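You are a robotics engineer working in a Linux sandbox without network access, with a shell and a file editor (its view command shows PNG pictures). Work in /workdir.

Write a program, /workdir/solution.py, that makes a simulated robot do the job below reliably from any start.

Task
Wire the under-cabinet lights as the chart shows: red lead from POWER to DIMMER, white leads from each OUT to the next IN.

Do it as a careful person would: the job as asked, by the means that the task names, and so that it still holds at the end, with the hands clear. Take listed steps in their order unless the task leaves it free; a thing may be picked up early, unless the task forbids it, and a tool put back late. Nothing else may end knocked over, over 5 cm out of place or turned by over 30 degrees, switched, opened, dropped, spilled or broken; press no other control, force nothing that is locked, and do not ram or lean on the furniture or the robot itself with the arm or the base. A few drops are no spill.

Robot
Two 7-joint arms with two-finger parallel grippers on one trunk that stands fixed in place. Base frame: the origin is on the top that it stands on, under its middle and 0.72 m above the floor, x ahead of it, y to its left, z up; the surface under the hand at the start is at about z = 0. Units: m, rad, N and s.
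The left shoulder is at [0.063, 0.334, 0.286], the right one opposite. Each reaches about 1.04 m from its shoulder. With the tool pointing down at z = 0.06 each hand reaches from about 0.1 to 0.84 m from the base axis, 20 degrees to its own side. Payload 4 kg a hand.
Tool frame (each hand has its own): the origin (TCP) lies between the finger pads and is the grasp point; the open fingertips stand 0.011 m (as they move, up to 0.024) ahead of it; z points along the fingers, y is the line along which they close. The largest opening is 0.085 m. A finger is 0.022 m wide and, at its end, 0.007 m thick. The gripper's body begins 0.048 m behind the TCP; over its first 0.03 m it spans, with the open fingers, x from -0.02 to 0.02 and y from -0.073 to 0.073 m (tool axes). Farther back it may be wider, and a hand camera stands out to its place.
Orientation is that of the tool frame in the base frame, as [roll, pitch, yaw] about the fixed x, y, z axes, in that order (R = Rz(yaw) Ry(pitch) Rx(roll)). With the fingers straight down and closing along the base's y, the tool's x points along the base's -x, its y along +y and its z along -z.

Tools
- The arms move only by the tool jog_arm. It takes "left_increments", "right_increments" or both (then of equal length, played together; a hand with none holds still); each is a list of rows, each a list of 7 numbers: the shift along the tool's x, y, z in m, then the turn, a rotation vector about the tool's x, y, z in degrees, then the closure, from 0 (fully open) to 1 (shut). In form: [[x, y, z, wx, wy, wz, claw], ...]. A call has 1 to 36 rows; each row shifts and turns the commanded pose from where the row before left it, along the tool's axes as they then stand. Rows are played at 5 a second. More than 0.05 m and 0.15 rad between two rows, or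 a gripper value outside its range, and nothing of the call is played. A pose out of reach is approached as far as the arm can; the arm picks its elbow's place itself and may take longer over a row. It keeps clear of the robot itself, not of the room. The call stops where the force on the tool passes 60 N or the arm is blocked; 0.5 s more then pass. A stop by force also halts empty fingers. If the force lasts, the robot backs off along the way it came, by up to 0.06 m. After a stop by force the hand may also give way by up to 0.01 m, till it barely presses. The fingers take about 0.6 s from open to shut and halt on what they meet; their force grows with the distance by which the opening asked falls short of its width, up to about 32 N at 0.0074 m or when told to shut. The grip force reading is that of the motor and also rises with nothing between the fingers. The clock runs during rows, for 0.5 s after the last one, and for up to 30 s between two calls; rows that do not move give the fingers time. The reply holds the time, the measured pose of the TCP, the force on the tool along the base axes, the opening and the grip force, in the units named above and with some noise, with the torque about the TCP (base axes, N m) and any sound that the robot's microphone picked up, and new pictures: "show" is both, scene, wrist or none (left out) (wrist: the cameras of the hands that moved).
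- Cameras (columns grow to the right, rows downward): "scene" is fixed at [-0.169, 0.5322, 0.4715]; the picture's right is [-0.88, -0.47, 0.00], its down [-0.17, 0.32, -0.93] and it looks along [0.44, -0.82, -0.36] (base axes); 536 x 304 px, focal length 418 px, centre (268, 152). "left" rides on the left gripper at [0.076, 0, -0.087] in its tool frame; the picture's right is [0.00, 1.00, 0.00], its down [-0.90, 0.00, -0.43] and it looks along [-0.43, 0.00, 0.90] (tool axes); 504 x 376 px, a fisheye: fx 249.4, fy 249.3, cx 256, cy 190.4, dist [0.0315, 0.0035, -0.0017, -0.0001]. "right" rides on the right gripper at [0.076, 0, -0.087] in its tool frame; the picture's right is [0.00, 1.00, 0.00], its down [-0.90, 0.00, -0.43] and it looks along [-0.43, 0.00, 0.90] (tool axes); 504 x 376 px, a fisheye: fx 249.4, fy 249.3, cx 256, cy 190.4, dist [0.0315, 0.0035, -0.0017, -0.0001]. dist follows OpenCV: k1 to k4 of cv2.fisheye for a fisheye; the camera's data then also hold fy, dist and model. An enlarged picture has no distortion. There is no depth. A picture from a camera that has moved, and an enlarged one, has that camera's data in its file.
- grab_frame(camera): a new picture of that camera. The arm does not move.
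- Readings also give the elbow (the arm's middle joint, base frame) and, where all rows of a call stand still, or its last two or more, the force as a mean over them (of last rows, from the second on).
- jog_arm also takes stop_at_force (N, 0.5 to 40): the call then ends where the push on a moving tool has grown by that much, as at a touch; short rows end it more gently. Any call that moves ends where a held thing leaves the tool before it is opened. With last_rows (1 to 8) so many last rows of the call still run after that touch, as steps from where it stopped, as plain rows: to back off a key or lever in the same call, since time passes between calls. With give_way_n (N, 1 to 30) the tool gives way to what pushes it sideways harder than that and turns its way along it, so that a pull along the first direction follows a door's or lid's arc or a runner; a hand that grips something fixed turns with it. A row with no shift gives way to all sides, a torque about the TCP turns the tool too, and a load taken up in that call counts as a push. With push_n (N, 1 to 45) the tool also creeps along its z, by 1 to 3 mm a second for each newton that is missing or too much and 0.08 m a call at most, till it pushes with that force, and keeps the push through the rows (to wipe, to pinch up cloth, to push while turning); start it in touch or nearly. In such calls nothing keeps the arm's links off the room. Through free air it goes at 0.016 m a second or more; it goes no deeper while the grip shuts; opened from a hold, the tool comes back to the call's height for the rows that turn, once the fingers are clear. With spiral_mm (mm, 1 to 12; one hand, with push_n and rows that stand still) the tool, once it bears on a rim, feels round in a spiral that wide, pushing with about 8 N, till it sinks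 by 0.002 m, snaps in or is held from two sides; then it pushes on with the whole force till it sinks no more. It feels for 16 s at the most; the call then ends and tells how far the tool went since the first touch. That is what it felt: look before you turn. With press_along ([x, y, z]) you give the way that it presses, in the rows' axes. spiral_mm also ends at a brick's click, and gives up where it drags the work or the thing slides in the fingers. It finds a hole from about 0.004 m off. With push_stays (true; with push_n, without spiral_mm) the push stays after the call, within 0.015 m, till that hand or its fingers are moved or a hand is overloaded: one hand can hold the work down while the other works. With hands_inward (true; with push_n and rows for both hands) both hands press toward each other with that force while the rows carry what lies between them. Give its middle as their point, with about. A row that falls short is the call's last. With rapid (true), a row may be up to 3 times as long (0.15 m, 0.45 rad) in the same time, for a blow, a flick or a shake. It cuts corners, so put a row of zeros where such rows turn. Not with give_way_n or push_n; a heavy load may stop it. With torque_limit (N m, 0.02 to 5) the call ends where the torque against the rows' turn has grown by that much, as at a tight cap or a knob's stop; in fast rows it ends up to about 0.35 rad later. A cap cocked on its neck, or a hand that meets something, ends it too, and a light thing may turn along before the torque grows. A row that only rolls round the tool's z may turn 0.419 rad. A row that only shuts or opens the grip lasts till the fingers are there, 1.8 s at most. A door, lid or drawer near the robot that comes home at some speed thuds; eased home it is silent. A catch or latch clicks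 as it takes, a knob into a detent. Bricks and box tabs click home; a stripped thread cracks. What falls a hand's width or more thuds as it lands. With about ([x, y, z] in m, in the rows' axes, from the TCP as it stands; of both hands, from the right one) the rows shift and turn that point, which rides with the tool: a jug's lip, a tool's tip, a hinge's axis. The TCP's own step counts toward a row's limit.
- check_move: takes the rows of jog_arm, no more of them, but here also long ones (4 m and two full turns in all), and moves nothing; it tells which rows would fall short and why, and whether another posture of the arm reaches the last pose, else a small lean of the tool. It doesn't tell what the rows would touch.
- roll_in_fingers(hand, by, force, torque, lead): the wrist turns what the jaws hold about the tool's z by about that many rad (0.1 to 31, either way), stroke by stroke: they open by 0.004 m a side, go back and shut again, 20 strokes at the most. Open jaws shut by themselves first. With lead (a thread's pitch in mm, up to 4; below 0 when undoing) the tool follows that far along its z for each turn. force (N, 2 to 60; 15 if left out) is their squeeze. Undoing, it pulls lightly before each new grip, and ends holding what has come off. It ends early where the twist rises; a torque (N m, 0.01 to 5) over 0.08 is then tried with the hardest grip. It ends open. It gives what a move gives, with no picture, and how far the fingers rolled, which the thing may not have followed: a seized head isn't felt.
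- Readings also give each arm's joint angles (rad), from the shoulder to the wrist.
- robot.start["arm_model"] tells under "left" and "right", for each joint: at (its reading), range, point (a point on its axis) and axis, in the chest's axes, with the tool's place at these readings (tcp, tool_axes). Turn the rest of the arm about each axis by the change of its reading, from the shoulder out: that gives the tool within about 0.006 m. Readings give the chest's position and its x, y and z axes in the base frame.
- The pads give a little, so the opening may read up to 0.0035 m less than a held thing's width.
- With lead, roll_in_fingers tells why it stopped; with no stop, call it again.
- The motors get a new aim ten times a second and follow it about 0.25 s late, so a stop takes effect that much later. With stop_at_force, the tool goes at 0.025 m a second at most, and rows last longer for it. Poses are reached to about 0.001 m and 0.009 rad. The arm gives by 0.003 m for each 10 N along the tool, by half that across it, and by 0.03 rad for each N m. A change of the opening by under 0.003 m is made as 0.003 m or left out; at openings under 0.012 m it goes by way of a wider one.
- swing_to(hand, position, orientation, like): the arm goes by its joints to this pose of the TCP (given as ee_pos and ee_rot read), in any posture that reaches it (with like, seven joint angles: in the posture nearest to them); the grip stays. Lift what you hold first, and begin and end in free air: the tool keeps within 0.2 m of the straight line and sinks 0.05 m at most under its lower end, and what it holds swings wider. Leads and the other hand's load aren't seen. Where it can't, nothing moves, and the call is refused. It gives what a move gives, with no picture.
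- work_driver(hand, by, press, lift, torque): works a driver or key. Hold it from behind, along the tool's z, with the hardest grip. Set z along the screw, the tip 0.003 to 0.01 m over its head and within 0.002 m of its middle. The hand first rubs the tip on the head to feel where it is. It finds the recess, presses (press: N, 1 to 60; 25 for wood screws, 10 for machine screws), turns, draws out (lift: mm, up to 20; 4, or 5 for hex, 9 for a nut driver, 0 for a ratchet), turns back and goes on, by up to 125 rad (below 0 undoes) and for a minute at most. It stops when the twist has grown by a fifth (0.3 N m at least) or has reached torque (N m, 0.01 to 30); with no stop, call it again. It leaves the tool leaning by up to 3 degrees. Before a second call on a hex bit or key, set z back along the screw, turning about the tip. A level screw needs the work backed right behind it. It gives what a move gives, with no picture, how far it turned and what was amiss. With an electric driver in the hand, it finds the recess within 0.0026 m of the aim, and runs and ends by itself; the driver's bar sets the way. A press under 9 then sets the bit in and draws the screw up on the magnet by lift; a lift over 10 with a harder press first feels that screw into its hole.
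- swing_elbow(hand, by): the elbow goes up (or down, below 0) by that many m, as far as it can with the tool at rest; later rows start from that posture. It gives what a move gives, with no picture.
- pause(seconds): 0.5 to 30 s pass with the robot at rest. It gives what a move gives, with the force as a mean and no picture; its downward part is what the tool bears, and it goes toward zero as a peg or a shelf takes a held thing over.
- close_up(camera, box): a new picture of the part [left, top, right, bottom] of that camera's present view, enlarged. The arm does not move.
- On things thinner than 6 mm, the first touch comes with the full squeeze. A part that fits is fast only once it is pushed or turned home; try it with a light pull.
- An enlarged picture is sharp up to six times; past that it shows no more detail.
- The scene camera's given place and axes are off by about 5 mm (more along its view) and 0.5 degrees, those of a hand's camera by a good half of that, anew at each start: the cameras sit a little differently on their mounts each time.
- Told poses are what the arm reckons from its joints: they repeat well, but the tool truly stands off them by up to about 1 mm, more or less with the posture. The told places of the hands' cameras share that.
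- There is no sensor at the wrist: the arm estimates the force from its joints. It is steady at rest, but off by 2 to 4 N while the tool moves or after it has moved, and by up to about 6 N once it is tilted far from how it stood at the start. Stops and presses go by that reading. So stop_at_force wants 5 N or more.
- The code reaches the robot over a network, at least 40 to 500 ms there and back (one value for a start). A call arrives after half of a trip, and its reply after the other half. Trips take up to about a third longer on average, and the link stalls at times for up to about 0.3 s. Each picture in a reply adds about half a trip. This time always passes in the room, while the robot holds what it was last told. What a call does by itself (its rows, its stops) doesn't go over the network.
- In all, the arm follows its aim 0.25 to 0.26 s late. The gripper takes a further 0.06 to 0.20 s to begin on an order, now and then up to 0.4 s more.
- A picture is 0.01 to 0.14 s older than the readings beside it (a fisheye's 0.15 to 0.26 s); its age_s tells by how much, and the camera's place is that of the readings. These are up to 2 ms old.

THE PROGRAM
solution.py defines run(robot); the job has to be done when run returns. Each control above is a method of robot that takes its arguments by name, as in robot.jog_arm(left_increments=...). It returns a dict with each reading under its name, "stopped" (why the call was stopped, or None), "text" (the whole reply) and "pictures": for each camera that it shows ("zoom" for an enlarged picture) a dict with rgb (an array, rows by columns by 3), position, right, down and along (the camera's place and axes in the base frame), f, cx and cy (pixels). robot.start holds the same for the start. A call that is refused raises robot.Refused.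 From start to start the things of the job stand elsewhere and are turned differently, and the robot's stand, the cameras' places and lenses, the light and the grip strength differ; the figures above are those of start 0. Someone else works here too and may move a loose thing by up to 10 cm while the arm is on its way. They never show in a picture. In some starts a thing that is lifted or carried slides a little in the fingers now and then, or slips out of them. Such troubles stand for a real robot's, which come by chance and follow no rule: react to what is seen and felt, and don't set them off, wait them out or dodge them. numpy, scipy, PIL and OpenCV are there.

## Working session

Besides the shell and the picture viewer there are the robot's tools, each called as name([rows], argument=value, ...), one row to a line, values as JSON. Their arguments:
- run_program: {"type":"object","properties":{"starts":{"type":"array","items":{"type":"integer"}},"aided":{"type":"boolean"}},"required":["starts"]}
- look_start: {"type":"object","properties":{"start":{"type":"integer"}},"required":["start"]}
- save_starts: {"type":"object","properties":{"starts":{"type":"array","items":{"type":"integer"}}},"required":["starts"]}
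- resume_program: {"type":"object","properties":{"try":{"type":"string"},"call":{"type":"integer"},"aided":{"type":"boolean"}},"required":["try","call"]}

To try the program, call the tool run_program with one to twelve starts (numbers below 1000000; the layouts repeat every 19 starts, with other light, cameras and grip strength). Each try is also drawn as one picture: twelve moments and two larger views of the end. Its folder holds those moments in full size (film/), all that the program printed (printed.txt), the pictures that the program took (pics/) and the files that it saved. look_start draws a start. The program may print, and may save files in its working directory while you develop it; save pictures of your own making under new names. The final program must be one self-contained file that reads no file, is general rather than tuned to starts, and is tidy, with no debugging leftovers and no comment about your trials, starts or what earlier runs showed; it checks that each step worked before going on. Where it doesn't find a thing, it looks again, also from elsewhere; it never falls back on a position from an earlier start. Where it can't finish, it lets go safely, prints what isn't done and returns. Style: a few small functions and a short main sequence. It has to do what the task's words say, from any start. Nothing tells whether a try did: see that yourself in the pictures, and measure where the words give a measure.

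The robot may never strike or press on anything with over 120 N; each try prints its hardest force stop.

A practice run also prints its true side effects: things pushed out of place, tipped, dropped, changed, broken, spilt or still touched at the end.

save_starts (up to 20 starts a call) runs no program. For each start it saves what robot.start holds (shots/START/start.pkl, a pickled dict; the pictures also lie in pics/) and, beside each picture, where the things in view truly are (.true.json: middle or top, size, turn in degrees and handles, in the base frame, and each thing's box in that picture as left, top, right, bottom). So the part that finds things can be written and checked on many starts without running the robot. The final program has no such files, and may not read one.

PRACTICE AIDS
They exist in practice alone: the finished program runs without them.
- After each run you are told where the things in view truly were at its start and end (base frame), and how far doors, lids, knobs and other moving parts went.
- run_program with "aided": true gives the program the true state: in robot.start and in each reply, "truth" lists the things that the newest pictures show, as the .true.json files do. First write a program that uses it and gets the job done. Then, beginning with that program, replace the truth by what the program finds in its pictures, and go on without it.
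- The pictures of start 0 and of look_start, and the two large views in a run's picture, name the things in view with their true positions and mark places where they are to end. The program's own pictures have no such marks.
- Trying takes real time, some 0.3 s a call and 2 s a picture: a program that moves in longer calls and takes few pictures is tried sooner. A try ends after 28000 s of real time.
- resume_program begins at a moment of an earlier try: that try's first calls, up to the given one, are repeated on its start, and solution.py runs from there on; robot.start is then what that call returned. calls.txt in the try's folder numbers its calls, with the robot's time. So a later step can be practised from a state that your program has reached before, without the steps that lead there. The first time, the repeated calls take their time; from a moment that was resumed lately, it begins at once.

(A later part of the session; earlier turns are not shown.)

```bash
cd /workdir && cat src/f_robot.py
```

```text
# ---------------------------------------------------------------- the robot


class Setback(Exception):
    """A step did not work; the job goes on from a new look."""


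class Worker:
    """The robot, its latest readings, and what it has learnt of its cameras and the room."""

    def __init__(self, robot):
        self.robot, self.state = robot, robot.start
        self.opening = {hand: 0.085 for hand in HANDS}
        self.lens = {hand: View(robot.start["pictures"][hand], self.tool(hand), 0.085, np.eye(4)) for hand in HANDS}
        self.mount = {hand: np.eye(4) for hand in HANDS}
        self.sightings, self.heard = [], ""
        self.rng = np.random.default_rng(0)
        self.room = None
        self.stray, self.tried, self.missed = None, [], []

    def call(self, name, **arguments):
        try:
            reply = getattr(self.robot, name)(**arguments)
        except self.robot.Refused as refusal:
            raise Setback(f"{name} was refused: {refusal}") from None
        self.state = {**self.state, **reply}
        self.heard += "".join(line for line in reply["text"].splitlines() if line.startswith("heard"))
        return reply

    def tool(self, hand):
        out = pose(self.state[hand + "_ee_pos"])
        out[:3, :3] = euler("xyz", self.state[hand + "_ee_rot"])
        return out

    def joints(self, hand):
        return np.array(self.state[hand + "_joint angles"])

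    def width(self, hand):
        return self.state[hand + "_width"]

    def rows(self, hand, rows, **options):
        """Play rows of (shift, turn) at the present opening; returns why they were stopped, or None."""
        claw = float(np.clip(1 - self.opening[hand] / 0.085, 0, 1))
        rows = [[*map(float, row[:3]), *map(float, np.degrees(row[3:])), claw] for row in rows]
        return self.call("jog_arm", **{hand + "_increments": rows}, **options)["stopped"]

    def jog(self, hand, tools, step=0.02, **options):
        """Go straight through tool poses; returns why the move was stopped, or None."""
        rows, here = [], self.tool(hand)
        for there in tools:
            change = unpose(inverse(here) @ there)
            count = int(max(length(change[:3]) / step, length(change[3:]) / 0.1)) + 1
            stations = [pose(*np.split(change * k / count, 2)) for k in range(count + 1)]
            rows += [unpose(inverse(a) @ b) for a, b in zip(stations, stations[1:])]
            here = there
        for first in range(0, len(rows), 36):
            stopped = self.rows(hand, rows[first:first + 36], **options)
            if stopped:
                return stopped
        return None

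    def reach(self, hand, tools):
        """Go straight through tool poses in free air."""
        stopped = self.jog(hand, tools)
        if stopped or length(self.tool(hand)[:3, 3] - tools[-1][:3, 3]) > 0.005:
            raise Setback(f"the {hand} hand did not get to its place: {stopped}")

    def spare(self, hand, tools, floor=0.012):
        """The free space round the arm at each of these tool poses, in the postures nearest to the present one."""
        postures = backward(hand, tools)
        nearest = length((postures - self.joints(hand)) * EFFORT).argmin(-1)
        postures = np.take_along_axis(postures, nearest[..., None, None], -2)[..., 0, :]
        return self.room.clearance(hand, postures, self.width(hand), floor)

    def step_aside(self, hand, tools):
        """Go to the first of these nearby tool poses that leaves room."""
        self.reach(hand, [tools[np.argmax(np.minimum(self.spare(hand, np.array(tools)), 0.005))]])

    def force(self, hand):
        return np.array(self.state[hand + "_wrist_force"])

    def creep(self, hand, tool):
        """Go slowly to a tool pose; returns False if something firm is in the way."""
        before = self.force(hand)
        for _ in range(3):
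            if not self.jog(hand, [tool], 0.005, stop_at_force=10):
                return True
            if length(self.force(hand) - before) > 6:
                break
        return length(self.tool(hand)[:3, 3] - tool[:3, 3]) < 0.0015

    def fingers(self, hand, opening):
        self.opening[hand] = opening
        self.rows(hand, np.zeros((2, 6)))

    def holds(self, hand):
        return self.opening[hand] == 0 and self.width(hand) > 0.002

    def swing(self, hand, posture):
        """Go to a posture straight in the joints, in pieces short enough to keep to that line."""
        start = self.joints(hand)
        count = int(np.max(np.abs(posture - start) * EFFORT) / 0.7) + 1
        for like in np.linspace(start, posture, count + 1)[1:]:
            tool = forward(hand, like)[2][0]
            stopped = self.call("swing_to", hand=hand, position=tool[:3, 3].tolist(), like=like.tolist(),
                                orientation=Rotation.from_matrix(tool[:3, :3]).as_euler("xyz").tolist())["stopped"]
            if stopped or length(self.tool(hand)[:3, 3] - tool[:3, 3]) > 0.02:
                raise Setback(f"the {hand} arm did not get through: {stopped}")

    def find_route(self, hand, start, goal, width, rule=None):
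        """A way through free air on which rule(tool poses) holds; only near its ends may it pass close to things."""
        ends = np.clip([start, goal], LOWEST + 0.001, HIGHEST - 0.001)

        def margin(postures):
            tools = forward(hand, postures)[2]
            tips = tools[:, 2, 3] + 0.025 * tools[:, 2, 2]
            gap = np.minimum(self.room.clearance(hand, postures, width, 0.04), tips - 0.045)
            return gap if rule is None else np.minimum(gap, rule(tools))

        at_ends = margin(ends) - 0.003

        def allowed(postures):
            needed = np.min(at_ends + 0.04 * length((postures[:, None] - ends) * EFFORT), axis=1)
            return margin(postures) > np.minimum(needed, 0.012)

        return route(allowed, *ends, self.rng)

    def move(self, hand, goals, rule=None):
        """Go to the first of these postures to which there is a way, with the other arm parked."""
        if self.room.working not in (None, hand):
            self.park(self.room.working)
        self.room.working = hand
        for goal in goals:
            stops = self.find_route(hand, self.joints(hand), goal, self.width(hand), rule)
            if stops:
                for posture in stops:
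                    self.swing(hand, posture)
                return
        raise Setback(f"no free way for the {hand} arm")

    def park(self, hand):
        self.move(hand, [np.r_[PARKED[:6], 0.5 * self.joints(hand)[6]]])
        self.room.postures[hand], self.room.working = self.joints(hand), None

    def ranked(self, hand, tools, extra=0.0):
        """(cost, posture) of the best few ways to stand at one of these tool poses in free air."""
        postures, cost = rate_ways(self.room, hand, np.asarray(tools)[:, None], self.width(hand), 0.05)
        postures = postures[:, :, 0]
        cost = cost + np.reshape(extra, (-1, 1)) + 0.3 * length((postures - self.joints(hand)) * EFFORT)
        best = zip(*np.unravel_index(np.argsort(cost, axis=None)[:4], cost.shape))
        return [(cost[k], postures[k]) for k in best if np.isfinite(cost[k])]

    def picture(self, hand):
        self.call("pause", seconds=0.5)
        picture = self.call("grab_frame", camera=hand)["pictures"][hand]
        return View(picture, self.tool(hand), self.width(hand), self.mount[hand])

    def enlarged(self, hand, point, radius, table):
        """An enlarged picture of the ball round a point."""
        lens = self.lens[hand]
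        as_at_start = apply(lens.tool @ inverse(self.tool(hand) @ self.mount[hand]), point)
        half = np.clip(radius / length(as_at_start - lens.eye) * lens.focal[0], 42, 180)
        middle = np.clip(lens.project(as_at_start), half, np.subtract(lens.rgb.shape[1::-1], half))
        box = [int(edge) for edge in (*(middle - half), *(middle + half))]
        picture = self.call("close_up", camera=hand, box=box)["pictures"]["zoom"]
        return View(picture, self.tool(hand), self.width(hand), self.mount[hand], table)

    def look(self, point, distance, hands=HANDS, facings=(), weight=1.0):
        """A picture of a point from above; facings are the wanted yaws of its rows against the rail."""
        choices = []
        for hand in hands:
            camera = inverse(self.lens[hand].tool) @ self.lens[hand].camera
            yaws, tilts = (part.ravel() for part in np.meshgrid(np.arange(16) * np.pi / 8, (-0.5, -0.25, 0, 0.25)))
            cameras = np.array([flat_pose(*point, heading(self.room.rail) + yaw) @ pose(turn=(np.pi + tilt, 0, 0))
                                @ pose((0, 0, -distance), (-0.2, 0, 0)) for yaw, tilt in zip(yaws, tilts)])
            sight = np.linspace(point, cameras[:, :3, 3], 12)[2:]
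            extra = np.where(self.room.distance(sight, hand).min(0) > 0.015, 2 * tilts ** 2, 3)
            extra += weight * np.min([np.abs(wrap(yaws - facing)) for facing in facings], axis=0) if facings else 0
            choices += [(cost + 1.5 * (self.room.working not in (None, hand)), hand, posture)
                        for cost, posture in self.ranked(hand, cameras @ inverse(camera), extra)]
        if not choices:
            raise Setback("no hand can get a look there")
        choices.sort(key=lambda choice: choice[0])
        hand = choices[0][1]
        self.move(hand, [posture for _, who, posture in choices if who == hand])
        return self.picture(hand)

    def calibrate(self, hand):
        """Fit the rail's pose and the seat of the hand's camera to pictures of the modules from three sides."""
        spots = apply(self.room.rail, [(u, 0.04, 0.038) for u in (0.1, 0.2, 0.3)])
        spot = spots[np.argmin(np.abs(length(spots - SHOULDER[hand]) - 0.5))]
        facings = [0, np.pi / 2, np.pi, -np.pi / 2]
        while sum(who == hand for who, *_ in self.sightings) < 3:
            if not facings:
                raise Setback("the modules' outlines are not clear in the pictures")
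            view = self.look(spot, 0.26, [hand], facings, 3.0)
            facings.remove(min(facings, key=lambda f: abs(wrap(heading(view.camera) - heading(self.room.rail) - f))))
            found, information, matched = fit_outline([view], "white", MODULE_PARTS, self.room.rail,
                                                      (0.02, 0.02, 0.01, 0.03, 0.03, 0.03),
                                                      (0.012, 0.006, 0.003, 0.002), 0.005)
            if matched > 0.55:
                self.sightings.append((hand, view.tool, inverse(view.shift) @ found, information))
                self.room.rail, self.mount = adjust(self.room.rail, self.sightings)


def adjust(rail, sightings):
    """The rail's pose and the cameras' mounts that best explain all sightings of the rail."""
    def unpack(x):
        return rail @ flat_pose(*x[:4]), {hand: pose(*x[4 + 6 * k:10 + 6 * k].reshape(2, 3)) for k, hand in enumerate(HANDS)}

    def misses(x):
        place, mounts = unpack(x)
        out = [[place[2, 3] / 0.0005], x[4:] / np.tile(np.repeat([0.003, 0.005], 3), 2)]
        for hand, tool, seen, information in sightings:
            spread = np.linalg.inv(information + np.eye(6)) + np.diag(np.repeat([0.0005, 0.0015], 3) ** 2)
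            miss = unpose(inverse(place) @ tool @ mounts[hand] @ inverse(tool) @ seen)
            out.append(np.linalg.solve(np.linalg.cholesky(spread), miss))
        return np.concatenate(out)

    return unpack(least_squares(misses, np.zeros(16), loss="soft_l1", f_scale=2, x_scale=0.003).x)
```

```bash
cd /workdir && cat src/g_job.py
```

```text
# ---------------------------------------------------------------- finding things

STRIDE = 0.006
PLACES = [(0.135, 0.18), (0.135, -0.1), (-0.1, 0.18), (0.38, 0.18), (-0.15, -0.15), (0.42, -0.15)]


def survey(worker):
    """Find the rail, looking round with both hands from above their start."""
    for hand in HANDS:
        tool = worker.tool(hand)
        worker.jog(hand, [shifted(tool, (0, 0, max(0.38 - tool[2, 3], 0)))], 0.03)
    views, starts = [], {hand: worker.joints(hand) for hand in HANDS}
    for k, (nod, turn) in enumerate(((0, 0), (0.4, 0), (0.2, 0.8), (0.2, 1.6), (0, 2.4))):
        for hand in HANDS:
            if k:
                posture = starts[hand] + (0, 0, 0, 0, 0, nod, -np.sign(starts[hand][6]) * turn)
                worker.swing(hand, np.clip(posture, LOWEST, HIGHEST))
            views.append(worker.picture(hand))
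        rail = find_rail(views) if k else None
        if rail is not None:
            worker.room = Room(rail, {hand: worker.joints(hand) for hand in HANDS})
            return
    raise Setback("the rail with the lights is not to be seen")


def in_sight(room, view, point):
    """Whether a point is on the open bench, with nothing known between it and the camera."""
    sight = point + np.arange(0, 0.25, 0.008)[:, None] * unit(view.eye - point)
    seated = [rod_distance(sight, *apply(seat(room.rail, socket), [(PLUG_FRONT, 0, 0), (PLUG_TAIL, 0, 0)]), 0.008)
              for socket in room.plugged]
    on_bench = box_distance(apply(inverse(room.rail), point)[:2], *BENCH) == 0
    return on_bench and np.min([room.distance(sight, room.working), *seated]) > 0.003


def loose_plugs(room, view, colour, middle, reach):
    return [(score, plug) for score, plug in spot_plugs(view, colour, room, middle, reach)
            if score > 0.62 and in_sight(room, view, plug[:3, 3])]


def look_over(worker, colour, place):
    """Look down on a place of the bench: find the chart if it shows, and return the loose plugs of a colour."""
    room = worker.room
    view = worker.look(apply(room.rail, (*place, 0)), 0.46 if place == PLACES[0] else 0.38, facings=(0, np.pi), weight=2.0)
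    score, chart = find_chart([view], room.rail)
    if score > 0.7:
        room.chart = chart
    return loose_plugs(room, view, colour, apply(room.rail, (0.135, 0.08, 0)), (0.64, 0.42))


def look_for_tail(worker, colour, socket, attempt):
    """(score, pose) of what may be the loose plug of the lead that is in a socket."""
    room = worker.room
    anchor = apply(seat(room.rail, socket), (PLUG_TAIL, 0, 0))
    share = (0.9, 0.9, 0.5)[attempt % 3]
    middle = ((1 - share) * anchor + share * worker.stray) * (1, 1, 0)
    view = worker.look(middle, 0.3, facings=[attempt * np.pi / 2] if attempt else ())
    return [(score, plug) for score, plug in loose_plugs(room, view, colour, anchor, (0.3, 0.3))
            if length(apply(plug, (PLUG_TAIL, 0, 0)) - anchor) < CABLE + 0.02]


def measure_plug(worker, hand, colour, expected):
    """The exact pose of the plug that should lie under the hand, from two enlarged pictures side by side."""
    wide = worker.picture(hand)
    spots = [plug for _, plug in spot_plugs(wide, colour, worker.room, expected[:3, 3], (0.07, 0.07))
             if length((plug - expected)[:2, 3]) < 0.025 and abs(heading(inverse(expected) @ plug)) < 0.6]
    if not spots:
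        raise Setback("the plug is no longer where it was seen")
    views = [worker.enlarged(hand, spots[0][:3, 3], 0.035, wide.table)]
    worker.step_aside(hand, [wide.tool @ pose((0, y, z)) for z in (0, -0.02) for y in (0.045, -0.045, 0.03, -0.03)])
    worker.call("pause", seconds=0.5)
    views.append(worker.enlarged(hand, spots[0][:3, 3], 0.035, wide.table))
    worker.reach(hand, [wide.tool])
    plug = fit_plug(views, colour, spots[0])
    if plug is None:
        raise Setback("what lies there is not a plug")
    return plug


def seat_gap(view, colour, home):
    """How far the plug that the view shows at a socket stands out of it; infinite where there is none."""
    found, _, matched = max((fit_outline([view], colour, PLUG_PARTS, home @ pose(turn=(roll, 0, 0)),
                                         (0.005, 0.001, 0.0005, 0.2, 0.01, 0.03), (0.004, 0.002, 0.001), 0.0012)
                             for roll in (0, 0.4, 0.8, -0.4)), key=lambda fit: fit[2])
    return -(inverse(home) @ found)[0, 3] if matched > 0.35 else np.inf


def check_seats(worker, colour, sockets):
    """See that the plugs are still home in these sockets."""
    room = worker.room
    homes = [seat(room.rail, socket) for socket in sockets]
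    wide = worker.look(np.mean(homes, axis=0)[:3, 3], 0.22)
    for socket, home in zip(sockets, homes):
        if seat_gap(worker.enlarged(room.working, home[:3, 3], 0.035, wide.table), colour, home) > 0.0035:
            room.plugged.discard(socket)
            worker.stray = apply(home, (-0.08, 0, 0))
    if not room.plugged.issuperset(sockets):
        raise Setback("a plug has come out again")


def cable_misfit(view, colour):
    """An image that is 0 on thin lines of a colour, about 0.5 on wide patches of it, and 1 elsewhere."""
    line = cv2.morphologyEx(cv2.GaussianBlur(view.edges[colour], None, 0.9), cv2.MORPH_TOPHAT,
                            cv2.getStructuringElement(cv2.MORPH_ELLIPSE, (11, 11)))
    return (1 - view.tint[colour] * (0.5 + 0.5 * np.tanh(line / 35))).astype(np.float32)


def feel_along(room, views, colour, socket):
    """A beam search in space along the cable of the plug in a socket; yields the lines and their costs at each stride."""
    images, rng = [cable_misfit(view, colour) for view in views], np.random.default_rng(0)
    lines, ahead, costs = apply(seat(room.rail, socket), [[(PLUG_TAIL, 0, 0)]]), -room.rail[None, :3, 1], np.zeros(1)
    for _ in range(round(CABLE / STRIDE)):
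        parent = np.repeat(np.arange(len(lines)), 20000 // len(lines))
        turned = unit(ahead[parent] + rng.normal(size=(len(parent), 3)) * rng.uniform(0.1, 0.5, (len(parent), 1)))
        points = lines[parent, -1] + STRIDE * turned
        misfit = np.mean([np.where(view.shows(points) & ~behind_robot(view.eye, points),
                                   view.sample(image, points[None])[0], 0.5) for view, image in zip(views, images)], axis=0)
        inside = (room.fixture_distance(points) <= 0) | (room.robot_distance(points, room.working) < -0.012)
        total = costs[parent] + misfit + 0.5 * length(turned - ahead[parent]) ** 2 + 2 * (inside | (points[:, 2] < 0.001))
        order = np.argsort(total)
        cells = np.round(points[order] / 0.003) @ (1, 2e3, 4e6)
        best = order[np.sort(np.unique(cells, return_index=True)[1])[:700]]
        lines, ahead, costs = np.hstack([lines[parent[best]], points[best, None]]), turned[best], total[best]
        yield lines, costs


def follow_cable(room, views, colour, sockets):
    """Points along the cable of a lead that is in one socket, or in two, where the searches from both have to meet."""
    beams = [list(feel_along(room, views, colour, socket)) for socket in sockets]
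    if len(beams) == 1:
        return beams[0][-1][0][0]
    joined = []
    for (out, out_costs), (back, back_costs) in zip(beams[0], beams[1][::-1]):
        apart = cdist(out[:, -1], back[:, -2]) + cdist(out[:, -2], back[:, -1])
        total = out_costs[:, None] + back_costs + 150 * apart
        i, j = np.unravel_index(total.argmin(), total.shape)
        joined.append((total[i, j], np.vstack([out[i, :-1], back[j, -2::-1]])))
    return min(joined, key=lambda line: line[0])[1]


def trace_lead(worker, colour, sockets):
    """Look from three places at the cable of a lead that is in one or two sockets; returns points along it."""
    room = worker.room
    u = np.mean([SOCKETS[socket] for socket in sockets])
    middle = room.rail @ pose((u, -0.05 if len(sockets) > 1 else -0.09, 0.025))
    views = [worker.look(middle[:3, 3], 0.24 if len(sockets) > 1 else 0.33, facings=(np.pi, np.pi / 2, -np.pi / 2))]
    for side in (0.32, -0.32):
        worker.step_aside(room.working, [middle @ pose(turn=(back, share * side, 0)) @ inverse(middle) @ views[0].tool
                                         for share in (1, 0.5, 0) for back in (-0.28, -0.14, 0)])
        views.append(worker.picture(room.working))
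    return follow_cable(room, views, colour, sockets)


# ---------------------------------------------------------------- handling a plug


def best_plan(worker, planner, plugs):
    """The cheapest plan for one of the (score, pose) pairs; what has failed before counts against a plan."""
    rated = [(6 * (1 - score) + 0.7 * sum(length(plug[:3, 3] - spot) < 0.02 for spot in worker.tried), plug)
             for score, plug in plugs]
    plans = planner(rated) if rated else []
    if not plans:
        raise Setback("no plug is to be seen that a hand can take")
    return min(plans, key=lambda plan: plan.cost + 0.5 * worker.missed.count((plan.hand, plan.grip, plan.socket)))


def line_up(worker, planner, plugs, colour):
    """Bring a hand over a plug, and plan anew until the plug lies as the plan has it."""
    for _ in range(3):
        plan = best_plan(worker, planner, plugs)
        worker.calibrate(plan.hand)
        worker.move(plan.hand, plan.pick[:1])
        if worker.opening[plan.hand] != OPEN:
            worker.fingers(plan.hand, OPEN)
        worker.tried.append(plan.plug[:3, 3])
        planned, plan.plug = plan.plug, measure_plug(worker, plan.hand, colour, plan.plug)
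        change = unpose(inverse(planned) @ plan.plug)
        room_to_grip = worker.spare(plan.hand, pick_way(plan.plug, GRIP_POSES[plan.grip]), 0.008).min()
        if length(change[:3]) < 0.015 and length(change[3:]) < 0.3 and room_to_grip > 0:
            return plan
        plugs = [(1, plan.plug)]
    raise Setback("the plug does not lie so that it can be taken")


def take(worker, plan):
    """Grip the plan's plug and lift it clear of the bench; returns the tool's pose in the plug's frame."""
    hand = plan.hand
    _, near, around, lifted = pick_way(plan.plug, GRIP_POSES[plan.grip])
    worker.reach(hand, [near, around @ pose((0, 0, -0.016))])
    if not worker.creep(hand, around):
        raise Setback("the fingers do not get round the plug")
    worker.fingers(hand, 0)
    grip = inverse(plan.plug) @ worker.tool(hand)
    grip[1, 3] = 0
    check_hold(worker, hand)
    worker.jog(hand, [lifted])
    return grip


def check_hold(worker, hand):
    if not 0.0105 < worker.width(hand) < 0.015:
        raise Setback(f"the fingers are {worker.width(hand)} m apart, so they hold no plug")


def carry_lead(worker, plan):
    """Lift a whole lead by its plug, carry it hanging, and lay it out before the socket."""
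    hand, room, grip = plan.hand, worker.room, GRIP_POSES[plan.grip]

    def hanging(tools):
        plugs = tools @ inverse(grip)
        lead = (plugs @ (-0.07, 0, 0, 1))[:, None, :3] - np.linspace((0, 0, 0.05), (0, 0, 0.24), 5)
        return np.minimum(plugs[:, 2, 3] - CARRY_HEIGHT + 0.04, room.distance(lead, hand).min(1) - 0.015)

    level, tilts = flat_pose(0, 0, 0, heading(plan.plug)), np.linspace(-0.6, 0.6, 5)
    tops = np.array([pose(apply(plan.plug, (-back, 0, 0)) * (1, 1, 0) + (0, 0, CARRY_HEIGHT), (x, y, 0)) @ level @ grip
                     for back in (0.03, 0.1) for x in tilts for y in tilts])
    worker.move(hand, [posture for _, posture in worker.ranked(hand, tops, 30 * np.maximum(-hanging(tops), 0))])
    check_hold(worker, hand)
    worker.move(hand, plan.lay[:1], hanging)
    check_hold(worker, hand)
    worker.stray = (worker.tool(hand) @ inverse(grip))[:3, 3] - 0.04 * room.rail[:3, 1]
    for posture in (*plan.lay[1:], plan.put):
        worker.swing(hand, posture)


def tether(room, plan, socket):
    """A rule for the plan's plug while its lead is in a socket: how much of the lead is to spare."""
    anchor = apply(seat(room.rail, socket), (PLUG_TAIL, 0, 0))

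    def slack(tools):
        tails = (tools @ inverse(GRIP_POSES[plan.grip]) @ (PLUG_TAIL, 0, 0, 1))[:, :3]
        line = np.linspace(anchor, tails, 8)[2:]
        return np.minimum(CABLE - 0.02 - length(tails - anchor), room.robot_distance(line, plan.hand).min(0) + 0.03)

    return slack


ON_RIM = 0.0075  # a plug that sticks farther than this from home has missed the hole


def press(worker, hand, grip, home):
    """Push the held plug on step by step until it has snapped in or sticks; returns how far it is from home."""
    def short():
        return -(inverse(home) @ worker.tool(hand) @ inverse(grip))[0, 3]

    step = np.r_[0.0015 * grip[0, :3], 0, 0, 0]
    first, steps = short(), 0
    while steps < 36:
        snapped = "snap" in worker.heard
        count = 1 if snapped else 2 if steps else 6
        if worker.rows(hand, [step] * count):
            return short()
        steps += count
        push = -home[:3, 0] @ worker.force(hand)
        if snapped or short() < -0.003 or push > (13 if short() > ON_RIM else 36):
            break
    left = short()
    worker.rows(hand, [-step * (steps - (first - left) / 0.0015) / 4] * 4)
    return left


def come_before(worker, hand, grip, above, before):
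    """Lower the held plug before its socket; returns the grip, corrected if the pin came down on the module."""
    for _ in range(3):
        worker.reach(hand, [above @ grip])
        if worker.creep(hand, before @ grip):
            worker.jog(hand, [before @ grip])
            return grip
        grip = pose((-0.0015, 0, 0)) @ grip
    raise Setback("something is in the way before the socket")


def plug_in(worker, plan, grip):
    """Bring the held plug to its socket and press it home; where the pin meets the rim, feel for the hole."""
    hand = plan.hand
    _, above, before, home = socket_ways(worker.room.rail, plan.socket)[plan.approach]
    check_hold(worker, hand)
    worker.missed.append((hand, plan.grip, plan.socket))
    grip = come_before(worker, hand, grip, above, before)
    worker.heard = ""
    if press(worker, hand, grip, home) > ON_RIM:
        worker.rows(hand, np.zeros((3, 6)), push_n=9, spiral_mm=5, press_along=grip[0, :3].tolist())
        felt = home.copy()
        felt[:3, 3] = apply(worker.tool(hand) @ inverse(grip), (PLUG_FRONT + PIN, 0, 0))
        worker.jog(hand, [felt @ pose((-PLUG_FRONT - PIN, 0, 0)) @ grip])
        press(worker, hand, grip, home)
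    if "snap" not in worker.heard:
        worker.jog(hand, [before @ grip], 0.003)
        raise Setback("the plug did not snap in")
    worker.room.plugged.add(plan.socket)


def let_go(worker, hand):
    """Open the fingers a little and draw them back."""
    worker.fingers(hand, AJAR)
    worker.jog(hand, [worker.tool(hand) @ pose((0, 0, -0.07))])


def give_back(worker, plan, rule):
    """Bring a plug that is still held back to the bench: before the socket if its lead lies there, else to its place."""
    hand, grip = plan.hand, GRIP_POSES[plan.grip]
    hover, _, before, _ = socket_ways(worker.room.rail, plan.socket)[plan.approach] @ grip
    at_socket = length(worker.tool(hand)[:3, 3] - before[:3, 3]) < 0.08
    if worker.holds(hand) and at_socket and len(plan.lay):
        worker.creep(hand, before)
    elif worker.holds(hand):
        if at_socket:
            worker.jog(hand, [shifted(worker.tool(hand), (0, 0, 0.03)), hover])
        if worker.tool(hand)[2, 3] > 0.06:
            worker.move(hand, plan.pick[-1:], rule)
        worker.creep(hand, shifted(plan.plug, (0, 0, 0.003)) @ grip)
    worker.stray = (worker.tool(hand) @ inverse(grip))[:3, 3]


# ---------------------------------------------------------------- handling a cable


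def drag(worker, line, costs, targets):
    """Pinch the cable at the cheapest of its points that a hand can get at, and bring that point to its target."""
    along = np.gradient(line, axis=0)
    plans = [(k, hand, *drag_plan(worker.room, hand, line[k], along[k], targets[k]))
             for k in np.flatnonzero(np.isfinite(costs))[::2] for hand in HANDS]
    _, hand, cost, posture, way = min(plans, key=lambda plan: plan[2] + costs[plan[0]])
    if np.isinf(cost):
        raise Setback("no hand can get at the cable")
    worker.move(hand, [posture])
    worker.fingers(hand, AJAR)
    worker.reach(hand, [way[1] @ pose((0, 0, -0.025))])
    worker.creep(hand, way[1])
    worker.fingers(hand, 0)
    worker.jog(hand, way[2:], 0.01, stop_at_force=8)
    worker.fingers(hand, AJAR)
    eased = shifted(worker.tool(hand), 0.008 * unit((way[1] - way[-1])[:3, 3] * (1, 1, 0)))
    worker.jog(hand, [eased, eased @ pose((0, 0, -0.05))], 0.01, stop_at_force=8)


def lay_anew(worker, colour, socket):
    """Draw the lead that is in a socket out over the bench, so that its loose plug lies in the open."""
    room = worker.room
    line = trace_lead(worker, colour, [socket])
    plugs = np.array([laid_plug(room, socket, angle) for angle in LAYS])
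    blocked = room.robot_distance(np.linspace(line[-4], plugs[:, :3, 3], 12)[3:], room.working).min(0) < 0.02
    plug = plugs[np.argmin(lay_costs(room, socket, room.plugged) + 5 * blocked + worker.rng.random(len(LAYS)))]
    rest = STRIDE * np.arange(len(line))[::-1]
    targets = apply(plug, rest[:, None] * (-1, 0, 0) + (-0.01, 0, 0.015))
    drag(worker, line, np.where((rest > 0.015) & (rest < 0.15), 20 * rest, np.inf), targets)
    worker.stray = plug[:3, 3]


def dress(worker, colour, sockets, wanted):
    """Where a wired lead's loop is nearer to the robot than wanted, fold it over the rail; returns whether it was."""
    room = worker.room
    u = np.mean([SOCKETS[socket] for socket in sockets])
    if room.robot_distance(apply(room.rail, (u, -0.075, 0.02)), room.working) > 0.1:
        return False
    line = trace_lead(worker, colour, sockets)
    gaps = room.robot_distance(line, room.working)
    if gaps.min() > wanted:
        return False
    line = line if gaps.argmin() < len(line) / 2 else line[::-1]
    along = STRIDE * np.arange(len(line))
    leg, tails = np.minimum(along, along[::-1]), np.where((along < along[::-1])[:, None], line[0], line[-1])
    targets = tails + (leg[:, None] - 0.018) * unit(apply(room.rail, (u, 0.04, 0.06)) - tails)
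    targets[:, 2] = 0.06
    drag(worker, line, np.where(leg > 0.04, 30 * np.maximum(along - CABLE / 2, 0) - 25 * leg, np.inf), targets)
    return True


# ---------------------------------------------------------------- the job

ATTEMPTS = 8


def carry_out(worker, plan, rule=None):
    """Take the plan's plug, carry it to its socket and plug it in; the hand is free afterwards in any case."""
    try:
        grip = take(worker, plan)
        if len(plan.lay):
            carry_lead(worker, plan)
        else:
            worker.move(plan.hand, [plan.put], rule)
        plug_in(worker, plan, grip)
    except Setback:
        give_back(worker, plan, rule)
        raise
    finally:
        let_go(worker, plan.hand)


def plug_first(worker, colour, sockets, attempt):
    """Find a loose lead and put one of its plugs into one of two sockets."""
    room = worker.room
    places = PLACES if worker.stray is None else [tuple(apply(inverse(room.rail), worker.stray)[:2])] + PLACES
    plugs = look_over(worker, colour, places[max(attempt - 1, 0) % len(places)])
    if worker.stray is not None:
        plugs = [(score + 0.3 * (length((plug[:3, 3] - worker.stray)[:2]) < CABLE), plug) for score, plug in plugs]
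    carry_out(worker, line_up(worker, lambda rated: first_plans(room, rated, sockets), plugs, colour))


def plug_second(worker, colour, sockets, attempt):
    """Find the loose end of the lead that is in one of two sockets and put it into the other."""
    room = worker.room
    second, first = sorted(sockets, key=room.plugged.__contains__)
    if attempt and attempt % 2 == 0:
        check_seats(worker, colour, [first])
        lay_anew(worker, colour, first)
    plugs = look_for_tail(worker, colour, first, attempt)
    plan = line_up(worker, lambda rated: second_plans(room, rated, first, second), plugs, colour)
    carry_out(worker, plan, tether(room, plan, first))


def finish_lead(worker, colour, sockets, attempt):
    """Make sure that a wired lead lies clear of the robot and that both its plugs are home."""
    check_seats(worker, colour, sockets)
    if dress(worker, colour, sockets, 0.009 if attempt else 0.012):
        raise Setback("the lead lay against the robot and has been moved")


def wire(worker, colour, sockets):
    """Put one lead between two sockets, taking up after each setback where things stand; returns whether it is done."""
    worker.stray, worker.tried = None, []
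    steps, attempts = (plug_first, plug_second, finish_lead), [0, 0, 0]
    while max(attempts) < ATTEMPTS:
        stage = len(worker.room.plugged.intersection(sockets))
        if goes_through(steps[stage], worker, colour, sockets, attempts[stage]):
            if stage == 2:
                return True
        else:
            attempts[stage] += 1
    return False


def goes_through(step, *arguments):
    try:
        step(*arguments)
    except Setback as setback:
        print("setback:", setback)
        return False
    return True


def prepare(worker):
    """Find the rail and the chart, and work out how each socket can be reached."""
    if worker.room is None:
        survey(worker)
    room = worker.room
    for hand in HANDS:
        worker.park(hand)
    look_over(worker, "red", PLACES[0])
    worker.calibrate(room.working)
    room.puts = {(hand, socket): rate_puts(room, hand, socket) for hand in HANDS for socket in SOCKETS}
    room.lays = {a: rate_lays(room, a, b) for _, *pair in WIRING for a, b in (pair, pair[::-1])}


def run(robot):
    worker, done = Worker(robot), []
    if any(goes_through(prepare, worker) for _ in range(3)):
        room = worker.room
        leads = [lead for lead in wiring_order(room) if np.isfinite(lead_cost(room, lead[1:], set()))]
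        for _ in ("work", "inspection"):
            done = [lead for lead in leads if wire(worker, lead[0], lead[1:])]
        any(goes_through(worker.park, room.working or "left") for _ in range(3))
    for lead in WIRING:
        if lead not in done:
            print("not done: the {} lead from {} to {}".format(*lead))
```

```bash
cd /workdir && cat dev/lg.sh dev/rep.sh dev/trace.py dev/traced.py dev/mkx.py dev/sv.py dev/sl.py dev/ld.py; ls dev; ls runs | tail -20
```

```text
#!/bin/bash
# lg.sh RUN_startN : log without swings
grep -v "swing\|grab\|close_up\|fit \|trace_lead\|let_go\|>> best\|>> measure" /workdir/runs/$1/log.txt | sed 's/\[[-0-9., ]\{30,\}\] \[/[/' | cut -c1-${2:-230}
#!/bin/bash
# rep.sh RUN : short report
for d in /workdir/runs/$1*; do echo "== $(basename $d) $(tail -1 $d/printed.txt)"
grep -h "^!!\|REFUSED\|stopped" $d/log.txt | cut -c1-${2:-170} | uniq
grep -h "   press [0-9]" $d/log.txt | python -c "
import sys,re
o=[]
for l in sys.stdin:
    p=re.findall(r'(-?\d+\.\d):(-?\d+)(\*?)',l);e=re.search(r'end \[(.*?)\]',l).group(1).split()
    o.append(f\"{max(int(x[1]) for x in p[:-2] or p)}N{'' if p[-1][2] else ' NOSNAP'}({e[0]},{e[1]},{e[2]})\")
print('  ',*o)"
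echo "   seats $(grep -h '^   seat' $d/log.txt | awk '{printf "%s ",$2}') gaps $(grep -ho 'gap [-0-9.]* at' $d/log.txt | awk '{printf "%s ",$2}')"
done


# ================================================================ development tracing (not part of the final program)
import pickle as _pickle, time as _time, traceback as _traceback
np.set_printoptions(precision=4, suppress=True, linewidth=200)
_log = open("log.txt", "w", buffering=1)
_count = [0]


def _say(*a):
    print(*a, file=_log)


def _short(r):
    return " | ".join(l for l in r["text"].split("\n") if not l.startswith(("left", "right", "chest", "t:")))[:330]


_call = Worker.call


def _traced(self, name, **kw):
    try:
        r = _call(self, name, **kw)
    except Setback as e:
        _count[0] += 1
        _say(_count[0], "REFUSED", name, kw, e)
        raise
    _count[0] += 1
    h = kw.get("hand") or kw.get("camera") or ("left" if "left_increments" in kw else "right" if "right_increments" in kw else None)
    st = self.state
    if name in ("grab_frame", "close_up"):
        p = r["pictures"]["zoom" if name == "close_up" else h]
        room = self.room
        _pickle.dump(dict(p=p, hand=h, st={k: v for k, v in st.items() if k not in ("pictures", "text")}, mount=self.mount[h],
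                          rail=room and room.rail, chart=room and room.chart, plugged=room and set(room.plugged), step=list(_stack)),
                     open(f"v{_count[0]:03d}.pkl", "wb"))
        _say(_count[0], name, h)
    elif name == "swing_to":
        _say(_count[0], f"t{st['t']:.0f} swing", h[0], st[h + "_ee_pos"], np.round(kw["like"], 2).tolist(), "dq", round(float(np.abs(self.joints(h) - kw["like"]).max()), 2), st[h + "_wrist_force"], st[h + "_width"], _short(r))
    elif _quiet[0]:
        pass
    elif name == "jog_arm":
        _say(_count[0], f"t{st['t']:.0f} jog", h[0], len(kw[h + "_increments"]), {k: v for k, v in kw.items() if "incr" not in k and k != "press_along"}, st[h + "_ee_pos"], np.round(self.joints(h), 2).tolist(), st[h + "_wrist_force"], st[h + "_width"], _short(r))
    elif name != "pause":
        _say(_count[0], name, _short(r))
    return r


Worker.call = _traced
_stack = []


def _describe(x):
    if isinstance(x, Plan):
        g = x.grip
        return f"[{x.cost:.1f} {x.hand} {x.socket} side{GRIPS[g][0]} lean{np.degrees(GRIPS[g][1]):.0f} roll{np.degrees(APPROACHES[x.approach][0]):.0f} gap{APPROACHES[x.approach][1]} plug{_describe(x.plug)}]"
    if isinstance(x, np.ndarray) and x.shape == (4, 4):
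        if _worker and _worker[0].room and abs(x[2, 2] - 1) < 0.3:
            y = inverse(_worker[0].room.rail) @ x
            return f"(u{y[0, 3]:.4f} v{y[1, 3]:.4f} z{y[2, 3]:.4f} h{np.degrees(heading(y)):.0f} p{-np.degrees(np.arcsin(y[2, 0])):.0f})"
        return str(unpose(x))
    if isinstance(x, (list, tuple)):
        return "[" + " ".join(_describe(y) for y in x[:8]) + "]"
    if isinstance(x, float):
        return f"{x:.2f}"
    return str(x) if isinstance(x, (str, int, bool)) or x is None else "."


_worker = []


def _wrap(name):
    f = globals()[name]

    def g(*a, **k):
        if a and isinstance(a[0], Worker):
            _worker[:] = [a[0]]
        _stack.append(name)
        _say(">>", name, *[_describe(x) for x in a if isinstance(x, (Plan, str, int))])
        t = _time.process_time()
        try:
            out = f(*a, **k)
        except Setback as e:
            _say("!!", name, e)
            raise
        finally:
            _stack.pop()
        _say("<<", name, _describe(out), f"cpu {_time.process_time() - t:.1f}")
        return out
    globals()[name] = g


for _name in TRACED:
    if _name in globals():
        _wrap(_name)
_adjust = adjust


def adjust(rail, sightings):
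    place, mounts = _adjust(rail, sightings)
    _say("   adjust", place[:3, 3], round(np.degrees(heading(place)), 2), [(1000 * unpose(m)).round(1).tolist() for m in mounts.values()],
         "resid", [(1000 * unpose(inverse(place) @ t @ mounts[h] @ inverse(t) @ s)).round(1).tolist() for h, t, s, _ in sightings[-3:]])
    return place, mounts


_fit = fit_outline


def fit_outline(view, image, parts, guess, *a, **k):
    out = _fit(view, image, parts, guess, *a, **k)
    _say("   fit", "modules" if parts is MODULE_PARTS else "plug", round(float(out[2]), 2), (1000 * unpose(inverse(guess) @ out[0])).round(1).tolist(), "z", round(1000 * out[0][2, 3], 1), "pitch", round(-57.3 * out[0][2, 0], 1))
    return out


_seat_gap = seat_gap


def seat_gap(*a):
    out = _seat_gap(*a)
    _say("   seat", round(1000 * out, 1))
    return out


_follow = follow_cable


def follow_cable(room, views, colour, sockets):
    line = _follow(room, views, colour, sockets)
    _pickle.dump((line, colour, sockets), open(f"line{_count[0]:03d}.pkl", "wb"))
    g = room.robot_distance(line, room.working)
    _say("   line", _count[0], sockets, "gap", round(1000 * g.min(), 1), "at", g.argmin(), (1000 * apply(inverse(room.rail), line[3::5])).round().astype(int).tolist())
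    return line


_press = press


def press(worker, hand, grip, home):
    curve, rows = [], worker.rows

    def spy(*a, **k):
        out = rows(*a, **k)
        d = 1000 * unpose(inverse(home) @ worker.tool(hand) @ inverse(grip))
        curve.append((d, home[:3, :3].T @ worker.state[hand + "_wrist_force"], "snap" in worker.heard))
        return out
    _say("   press from", (1000 * unpose(inverse(home) @ worker.tool(hand) @ inverse(grip))).round(1))
    worker.rows = spy
    _quiet[0] = True
    try:
        return _press(worker, hand, grip, home)
    finally:
        _quiet[0] = False
        del worker.rows
        _say("   press", _count[0], " ".join(f"{d[0]:.1f}:{-f[0]:.0f}{'*' * s}" for d, f, s in curve), "end", curve[-1][0].round(1), curve[-1][1].round(1))


_quiet = [False]
_run = run


def run(robot):
    try:
        _run(robot)
    except Exception:
        print(_traceback.format_exc()[-900:])
    w = _worker[0]
    print("END t", w.state["t"], "calls", _count[0], "plugged", w.room and len(w.room.plugged))

TRACED = "survey look_over look_for_tail measure_plug best_plan take carry_lead plug_in let_go wiring_order give_back dress drag trace_lead lay_anew check_seats wire".split()
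# mkx.py RUN CALL 'code' : experiment file that revives a worker (w) at that moment
import sys,glob,pickle,numpy as np
run,call,code=sys.argv[1],int(sys.argv[2]),sys.argv[3]
fs=[f for f in sorted(glob.glob(f'/workdir/runs/{run}/v*.pkl'))]
d=pickle.load(open(([f for f in fs if int(f[-7:-4])>=call]+fs[-1:])[0],'rb'))
mounts={h:np.eye(4).tolist() for h in('left','right')}
for f in fs:
    e=pickle.load(open(f,'rb'));mounts[e['hand']]=e['mount'].tolist()
s=open('/workdir/dev/revive.py').read()+f'''
def run(robot):
    h=min(HANDS,key=lambda k:robot.start[k+"_ee_pos"][2])
    w=revive(robot,np.array({d['rail'].tolist()}),h,chart=np.array({d['chart'].tolist()}))
    w.opening={{k:w.width(k) if w.width(k)>0.016 else 0 for k in HANDS}}
    w.mount={{k:np.array(m) for k,m in {mounts}.items()}};w.room.plugged={d['plugged'] or 'set()'};w.missed=[];room=w.room
    w.sightings=[(k,) for k in HANDS]
    try:
        {code}
    except Exception:
        print(_traceback.format_exc()[-400:])
    if room.working: w.park(room.working)
'''
open('/workdir/dev/x.py','w').write(s)
# sv.py RUN n n n ... : sheet of the pictures with these call numbers
exec(open('/workdir/dev/ld.py').read())
ims=[];S=int(os.environ.get("S",420))
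args=sys.argv[1:];run=None
for a in args:
    if '_' in a: run=a;continue
    d=pickle.load(open(f'/workdir/runs/{run}/v{int(a):03d}.pkl','rb'))
    im=np.ascontiguousarray(d['p']['rgb']).copy()
    k=S/max(im.shape[:2]) if d['p'].get('model')!='fisheye' else S/504
    im=cv2.resize(im,None,fx=k,fy=k,interpolation=cv2.INTER_AREA)
    cv2.putText(im,f"{run[4:]}:{a} {d['step'][-1] if d['step'] else ''}",(5,18),0,0.55,(255,255,0),2);ims.append(im)
sheet(ims,min(int(os.environ.get("C",4)),len(ims)))
# sl.py RUN... : traced cables drawn on their pictures (env RE=1 traces anew, env V=views to show)
exec(open('/workdir/dev/ld.py').read())
ims=[];S=int(os.environ.get('S',330));V=[int(c) for c in os.environ.get('V','012')]
for run in sys.argv[1:]:
  for f in sorted(glob.glob(f'/workdir/runs/{run.split(":")[0]}/line{(run+":*").split(":")[1]}.pkl')):
    line,col,so=pickle.load(open(f,'rb'));n=int(f[-7:-4])
    vs=[loadv(g) for g in [g for g in sorted(glob.glob(os.path.dirname(f)+'/v*.pkl')) if int(g[-7:-4])<=n][-3:]]
    room=Room(vs[0].d['rail'],{h:PARKED for h in HANDS});room.chart=vs[0].d['chart'];room.working=vs[0].hand
    if os.environ.get('RE'): line=follow_cable(room,vs,col,so)
    if os.environ.get('LEN'):
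        o=[]
        for CABLE in (0.21,0.216,0.222,0.228,0.234):
            l=follow_cable(room,vs,col,so);o.append((round(float(np.mean([v.sample(cable_misfit(v,col),l[None]) for v in vs])),3),round(1000*float(length(np.diff(l,axis=0)).sum())),round(1000*float(room.robot_distance(l,'left').min()),1)))
        print(o);CABLE=0.225
    g=room.robot_distance(line,'left').min()
    for k in V:
        v=vs[k];K=S/(230 if len(so)>1 else 330);im=cv2.resize(v.rgb.astype(np.uint8),None,fx=K,fy=K,interpolation=cv2.INTER_CUBIC)
        for u in (v.project(line)+0.5)*K-0.5: cv2.circle(im,tuple(np.round(u).astype(int).tolist()),1,(0,160,0) if col=='white' else (0,255,255),-1)
        c=(v.project(apply(room.rail,(np.mean([SOCKETS[x] for x in so]),-0.045,0.02)))*K).astype(int);im=np.pad(im,((S,S),(S,S),(0,0)))
        im=np.ascontiguousarray(im[c[1]+S//2:c[1]+S//2+S,c[0]+S//2:c[0]+S//2+S])
        cv2.putText(im,f"{f.split('/')[-2].replace('start','')}:{n} gap {g*1e3:.1f}",(3,14),0,0.5,(255,255,0),2);ims.append(im)
sheet(ims,min(len(ims),int(os.environ.get('C',6))))
import glob,pickle,sys,os
src=''.join(open(f).read() for f in sorted(glob.glob('/workdir/src/*.py')))
exec(compile(src,'src','exec'))
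np.set_printoptions(precision=4,suppress=True,linewidth=170)
def toolof(st,h):
    T=np.eye(4);T[:3,:3]=Rotation.from_euler('xyz',st[h+'_ee_rot']).as_matrix();T[:3,3]=st[h+'_ee_pos'];return T
def mk(p,st,h,corr=np.eye(4),table=None):
    v=View(p,toolof(st,h),st[h+'_width'],corr,table);v.hand=h
    return v
def survey_views(s):
    d=glob.glob(f'/workdir/runs/00[67]_start{s}')[0];out=[]
    for f in sorted(glob.glob(d+'/p0*.pkl')):
        p,st,_=pickle.load(open(f,'rb'));out.append(mk(p,st,f.split('_')[-1][:-4]))
    return out
def draw(v,P,col=(0,255,0),im=None,k=1):
    if im is None: im=cv2.resize(v.rgb.astype(np.uint8),None,fx=k,fy=k,interpolation=cv2.INTER_CUBIC)
    for u in v.project(np.asarray(P)):
        u=(u+0.5)*k-0.5
        if 0<=u[0]<im.shape[1]-1 and 0<=u[1]<im.shape[0]-1: im[int(round(u[1])),int(round(u[0]))]=col
    return im
def sheet(ims,cols,f='/workdir/dev/s.png'):
    ims=[np.dstack([i]*3) if i.ndim==2 else i for i in ims]
    H=max(i.shape[0] for i in ims);W=max(i.shape[1] for i in ims)
    o=np.zeros(((len(ims)+cols-1)//cols*H,cols*W,3),np.uint8)
    for k,i in enumerate(ims): o[k//cols*H:k//cols*H+i.shape[0],k%cols*W:k%cols*W+i.shape[1]]=i
    cv2.imwrite(f,o[:,:,::-1])
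def truth0(s):
    import json;T={}
    for c in ['scene','left','right']:
        for t in json.load(open(f'/workdir/shots/{s}/pics/000_{c}.true.json'))['things']: T[(t['name'],tuple(t['centre']))]=t
    return list(T.values())
def loadv(f,table=None):
    d=pickle.load(open(f,'rb'));v=mk(d['p'],d['st'],d['hand'],d['mount'],table);v.d=d;v.name=os.path.basename(f)[:-4];return v
def views_of(run):
    out=[];tab={}
    for f in sorted(glob.glob(f'/workdir/runs/{run}*/v*.pkl'),key=lambda f:int(os.path.basename(f)[1:-4])):
        d=pickle.load(open(f,'rb'));z=d['p'].get('model')!='fisheye'
        try: v=loadv(f,tab.get(d['hand']) if z else None)
        except Exception: v=loadv(f,np.zeros(3))
        tab[d['hand']]=v.table;out.append(v)
    return out
def label(v,im=None):
    im=v.rgb.astype(np.uint8).copy() if im is None else im
    cv2.putText(im,v.name+' '+(v.d['step'][-1] if v.d['step'] else ''),(5,18),0,0.6,(255,255,0),2);return im
all0.py
build.sh
geo.py
kin.py
ld.py
lg.sh
lib0.py
lib1.py
limits.pkl
limits2.pkl
m0.png
m1.png
m2.png
m3.png
m4.png
mkx.py
mont.py
rails.pkl
rails2.pkl
rep.sh
revive.py
s.png
s2.png
sheet.py
sl.py
src_v1
src_v2
sv.py
t1.py
t10.py
t11.py
t12.py
t13.py
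t14.py
t15.py
t16.py
t17.py
t18.py
t19.py
t2.py
t20.py
t21.py
t22.py
t23.py
t24.py
t25.py
t26.py
t27.py
t28.py
t29.py
t3.py
t30.py
t31.py
t4.py
t5.py
t6.py
t7.py
t8.py
t9.py
things.pkl
top.py
trace.py
traced.py
x.py
x1.py
x2.py
x3.py
x4.py
x5.py
025_start14
026_start13
026_start14
026_start15
026_start16
026_start17
026_start18
027_start15
028_start14
029_start14
030_start0
030_start18
030_start2
030_start4
031_start0
032_start0
033_start20
033_start21
033_start30
033_start37
```

```bash
cd /workdir && dev/lg.sh 033_start21 | cut -c1-220 | grep -n -i -E "plan|setback|error|trace" | head -60
```

```text
15:<< best_plan [3.1 right DIMMER IN side1 lean12 roll0 gap0.004 plug(u0.1750 v0.1450 z0.0064 h172 p-0)] cpu 1.0
39:<< best_plan [2.7 right POWER OUT side1 lean12 roll0 gap0.004 plug(u-0.0310 v-0.2714 z0.0064 h-98 p-0)] cpu 0.1
72:<< best_plan [9.3 right 2 IN side1 lean5 roll40 gap0.0006 plug(u0.2150 v0.1930 z0.0064 h172 p-0)] cpu 0.3
96:<< best_plan [4.6 right 1 OUT side-1 lean38 roll0 gap0.004 plug(u0.3900 v-0.2134 z0.0064 h-38 p-0)] cpu 0.0
114:<< best_plan [5.2 right 1 OUT side-1 lean38 roll0 gap0.004 plug(u0.3900 v-0.2144 z0.0064 h-38 p-0)] cpu 0.0
149:<< best_plan [4.5 right 1 OUT side-1 lean28 roll-15 gap0.004 plug(u0.4450 v-0.1414 z0.0064 h-15 p-0)] cpu 0.0
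167:<< best_plan [6.0 right 1 OUT side-1 lean28 roll-15 gap0.004 plug(u0.4430 v-0.1404 z0.0064 h-15 p-0)] cpu 0.0
202:<< best_plan [4.4 right 1 OUT side-1 lean38 roll0 gap0.004 plug(u0.4330 v-0.1734 z0.0064 h-30 p-0)] cpu 0.0
207:<< best_plan [4.9 right 1 OUT side-1 lean38 roll0 gap0.004 plug(u0.4322 v-0.1708 z0.0064 h-24 p-0)] cpu 0.0
224:!! best_plan no plug is to be seen that a hand can take
237:<< best_plan [6.8 right 1 OUT side-1 lean38 roll0 gap0.004 plug(u0.4280 v-0.1714 z0.0064 h-30 p-0)] cpu 0.0
242:<< best_plan [6.3 right 1 OUT side-1 lean38 roll0 gap0.004 plug(u0.4310 v-0.1706 z0.0064 h-23 p-0)] cpu 0.0
261:<< best_plan [2.2 right DIMMER OUT side1 lean0 roll-15 gap0.004 plug(u0.0740 v0.1740 z0.0064 h-8 p-0)] cpu 1.0
285:<< best_plan [1.7 left 1 IN side1 lean-15 roll-15 gap0.004 plug(u0.0940 v-0.2684 z0.0064 h-67 p-0)] cpu 0.0
321:<< best_plan [2.6 right 2 OUT side1 lean12 roll28 gap0.004 plug(u-0.1650 v0.1370 z0.0065 h172 p-0)] cpu 0.6
345:<< best_plan [1.3 right 3 IN side1 lean12 roll15 gap0.004 plug(u0.4310 v-0.1714 z0.0065 h-23 p-0)] cpu 0.1
362:<< best_plan [1.6 right 3 IN side1 lean5 roll15 gap0.004 plug(u0.4350 v-0.1944 z0.0065 h-15 p-0)] cpu 0.1
396:<< best_plan [0.7 right 3 IN side1 lean0 roll15 gap0.004 plug(u0.4970 v-0.1134 z0.0065 h-0 p-0)] cpu 0.1
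```

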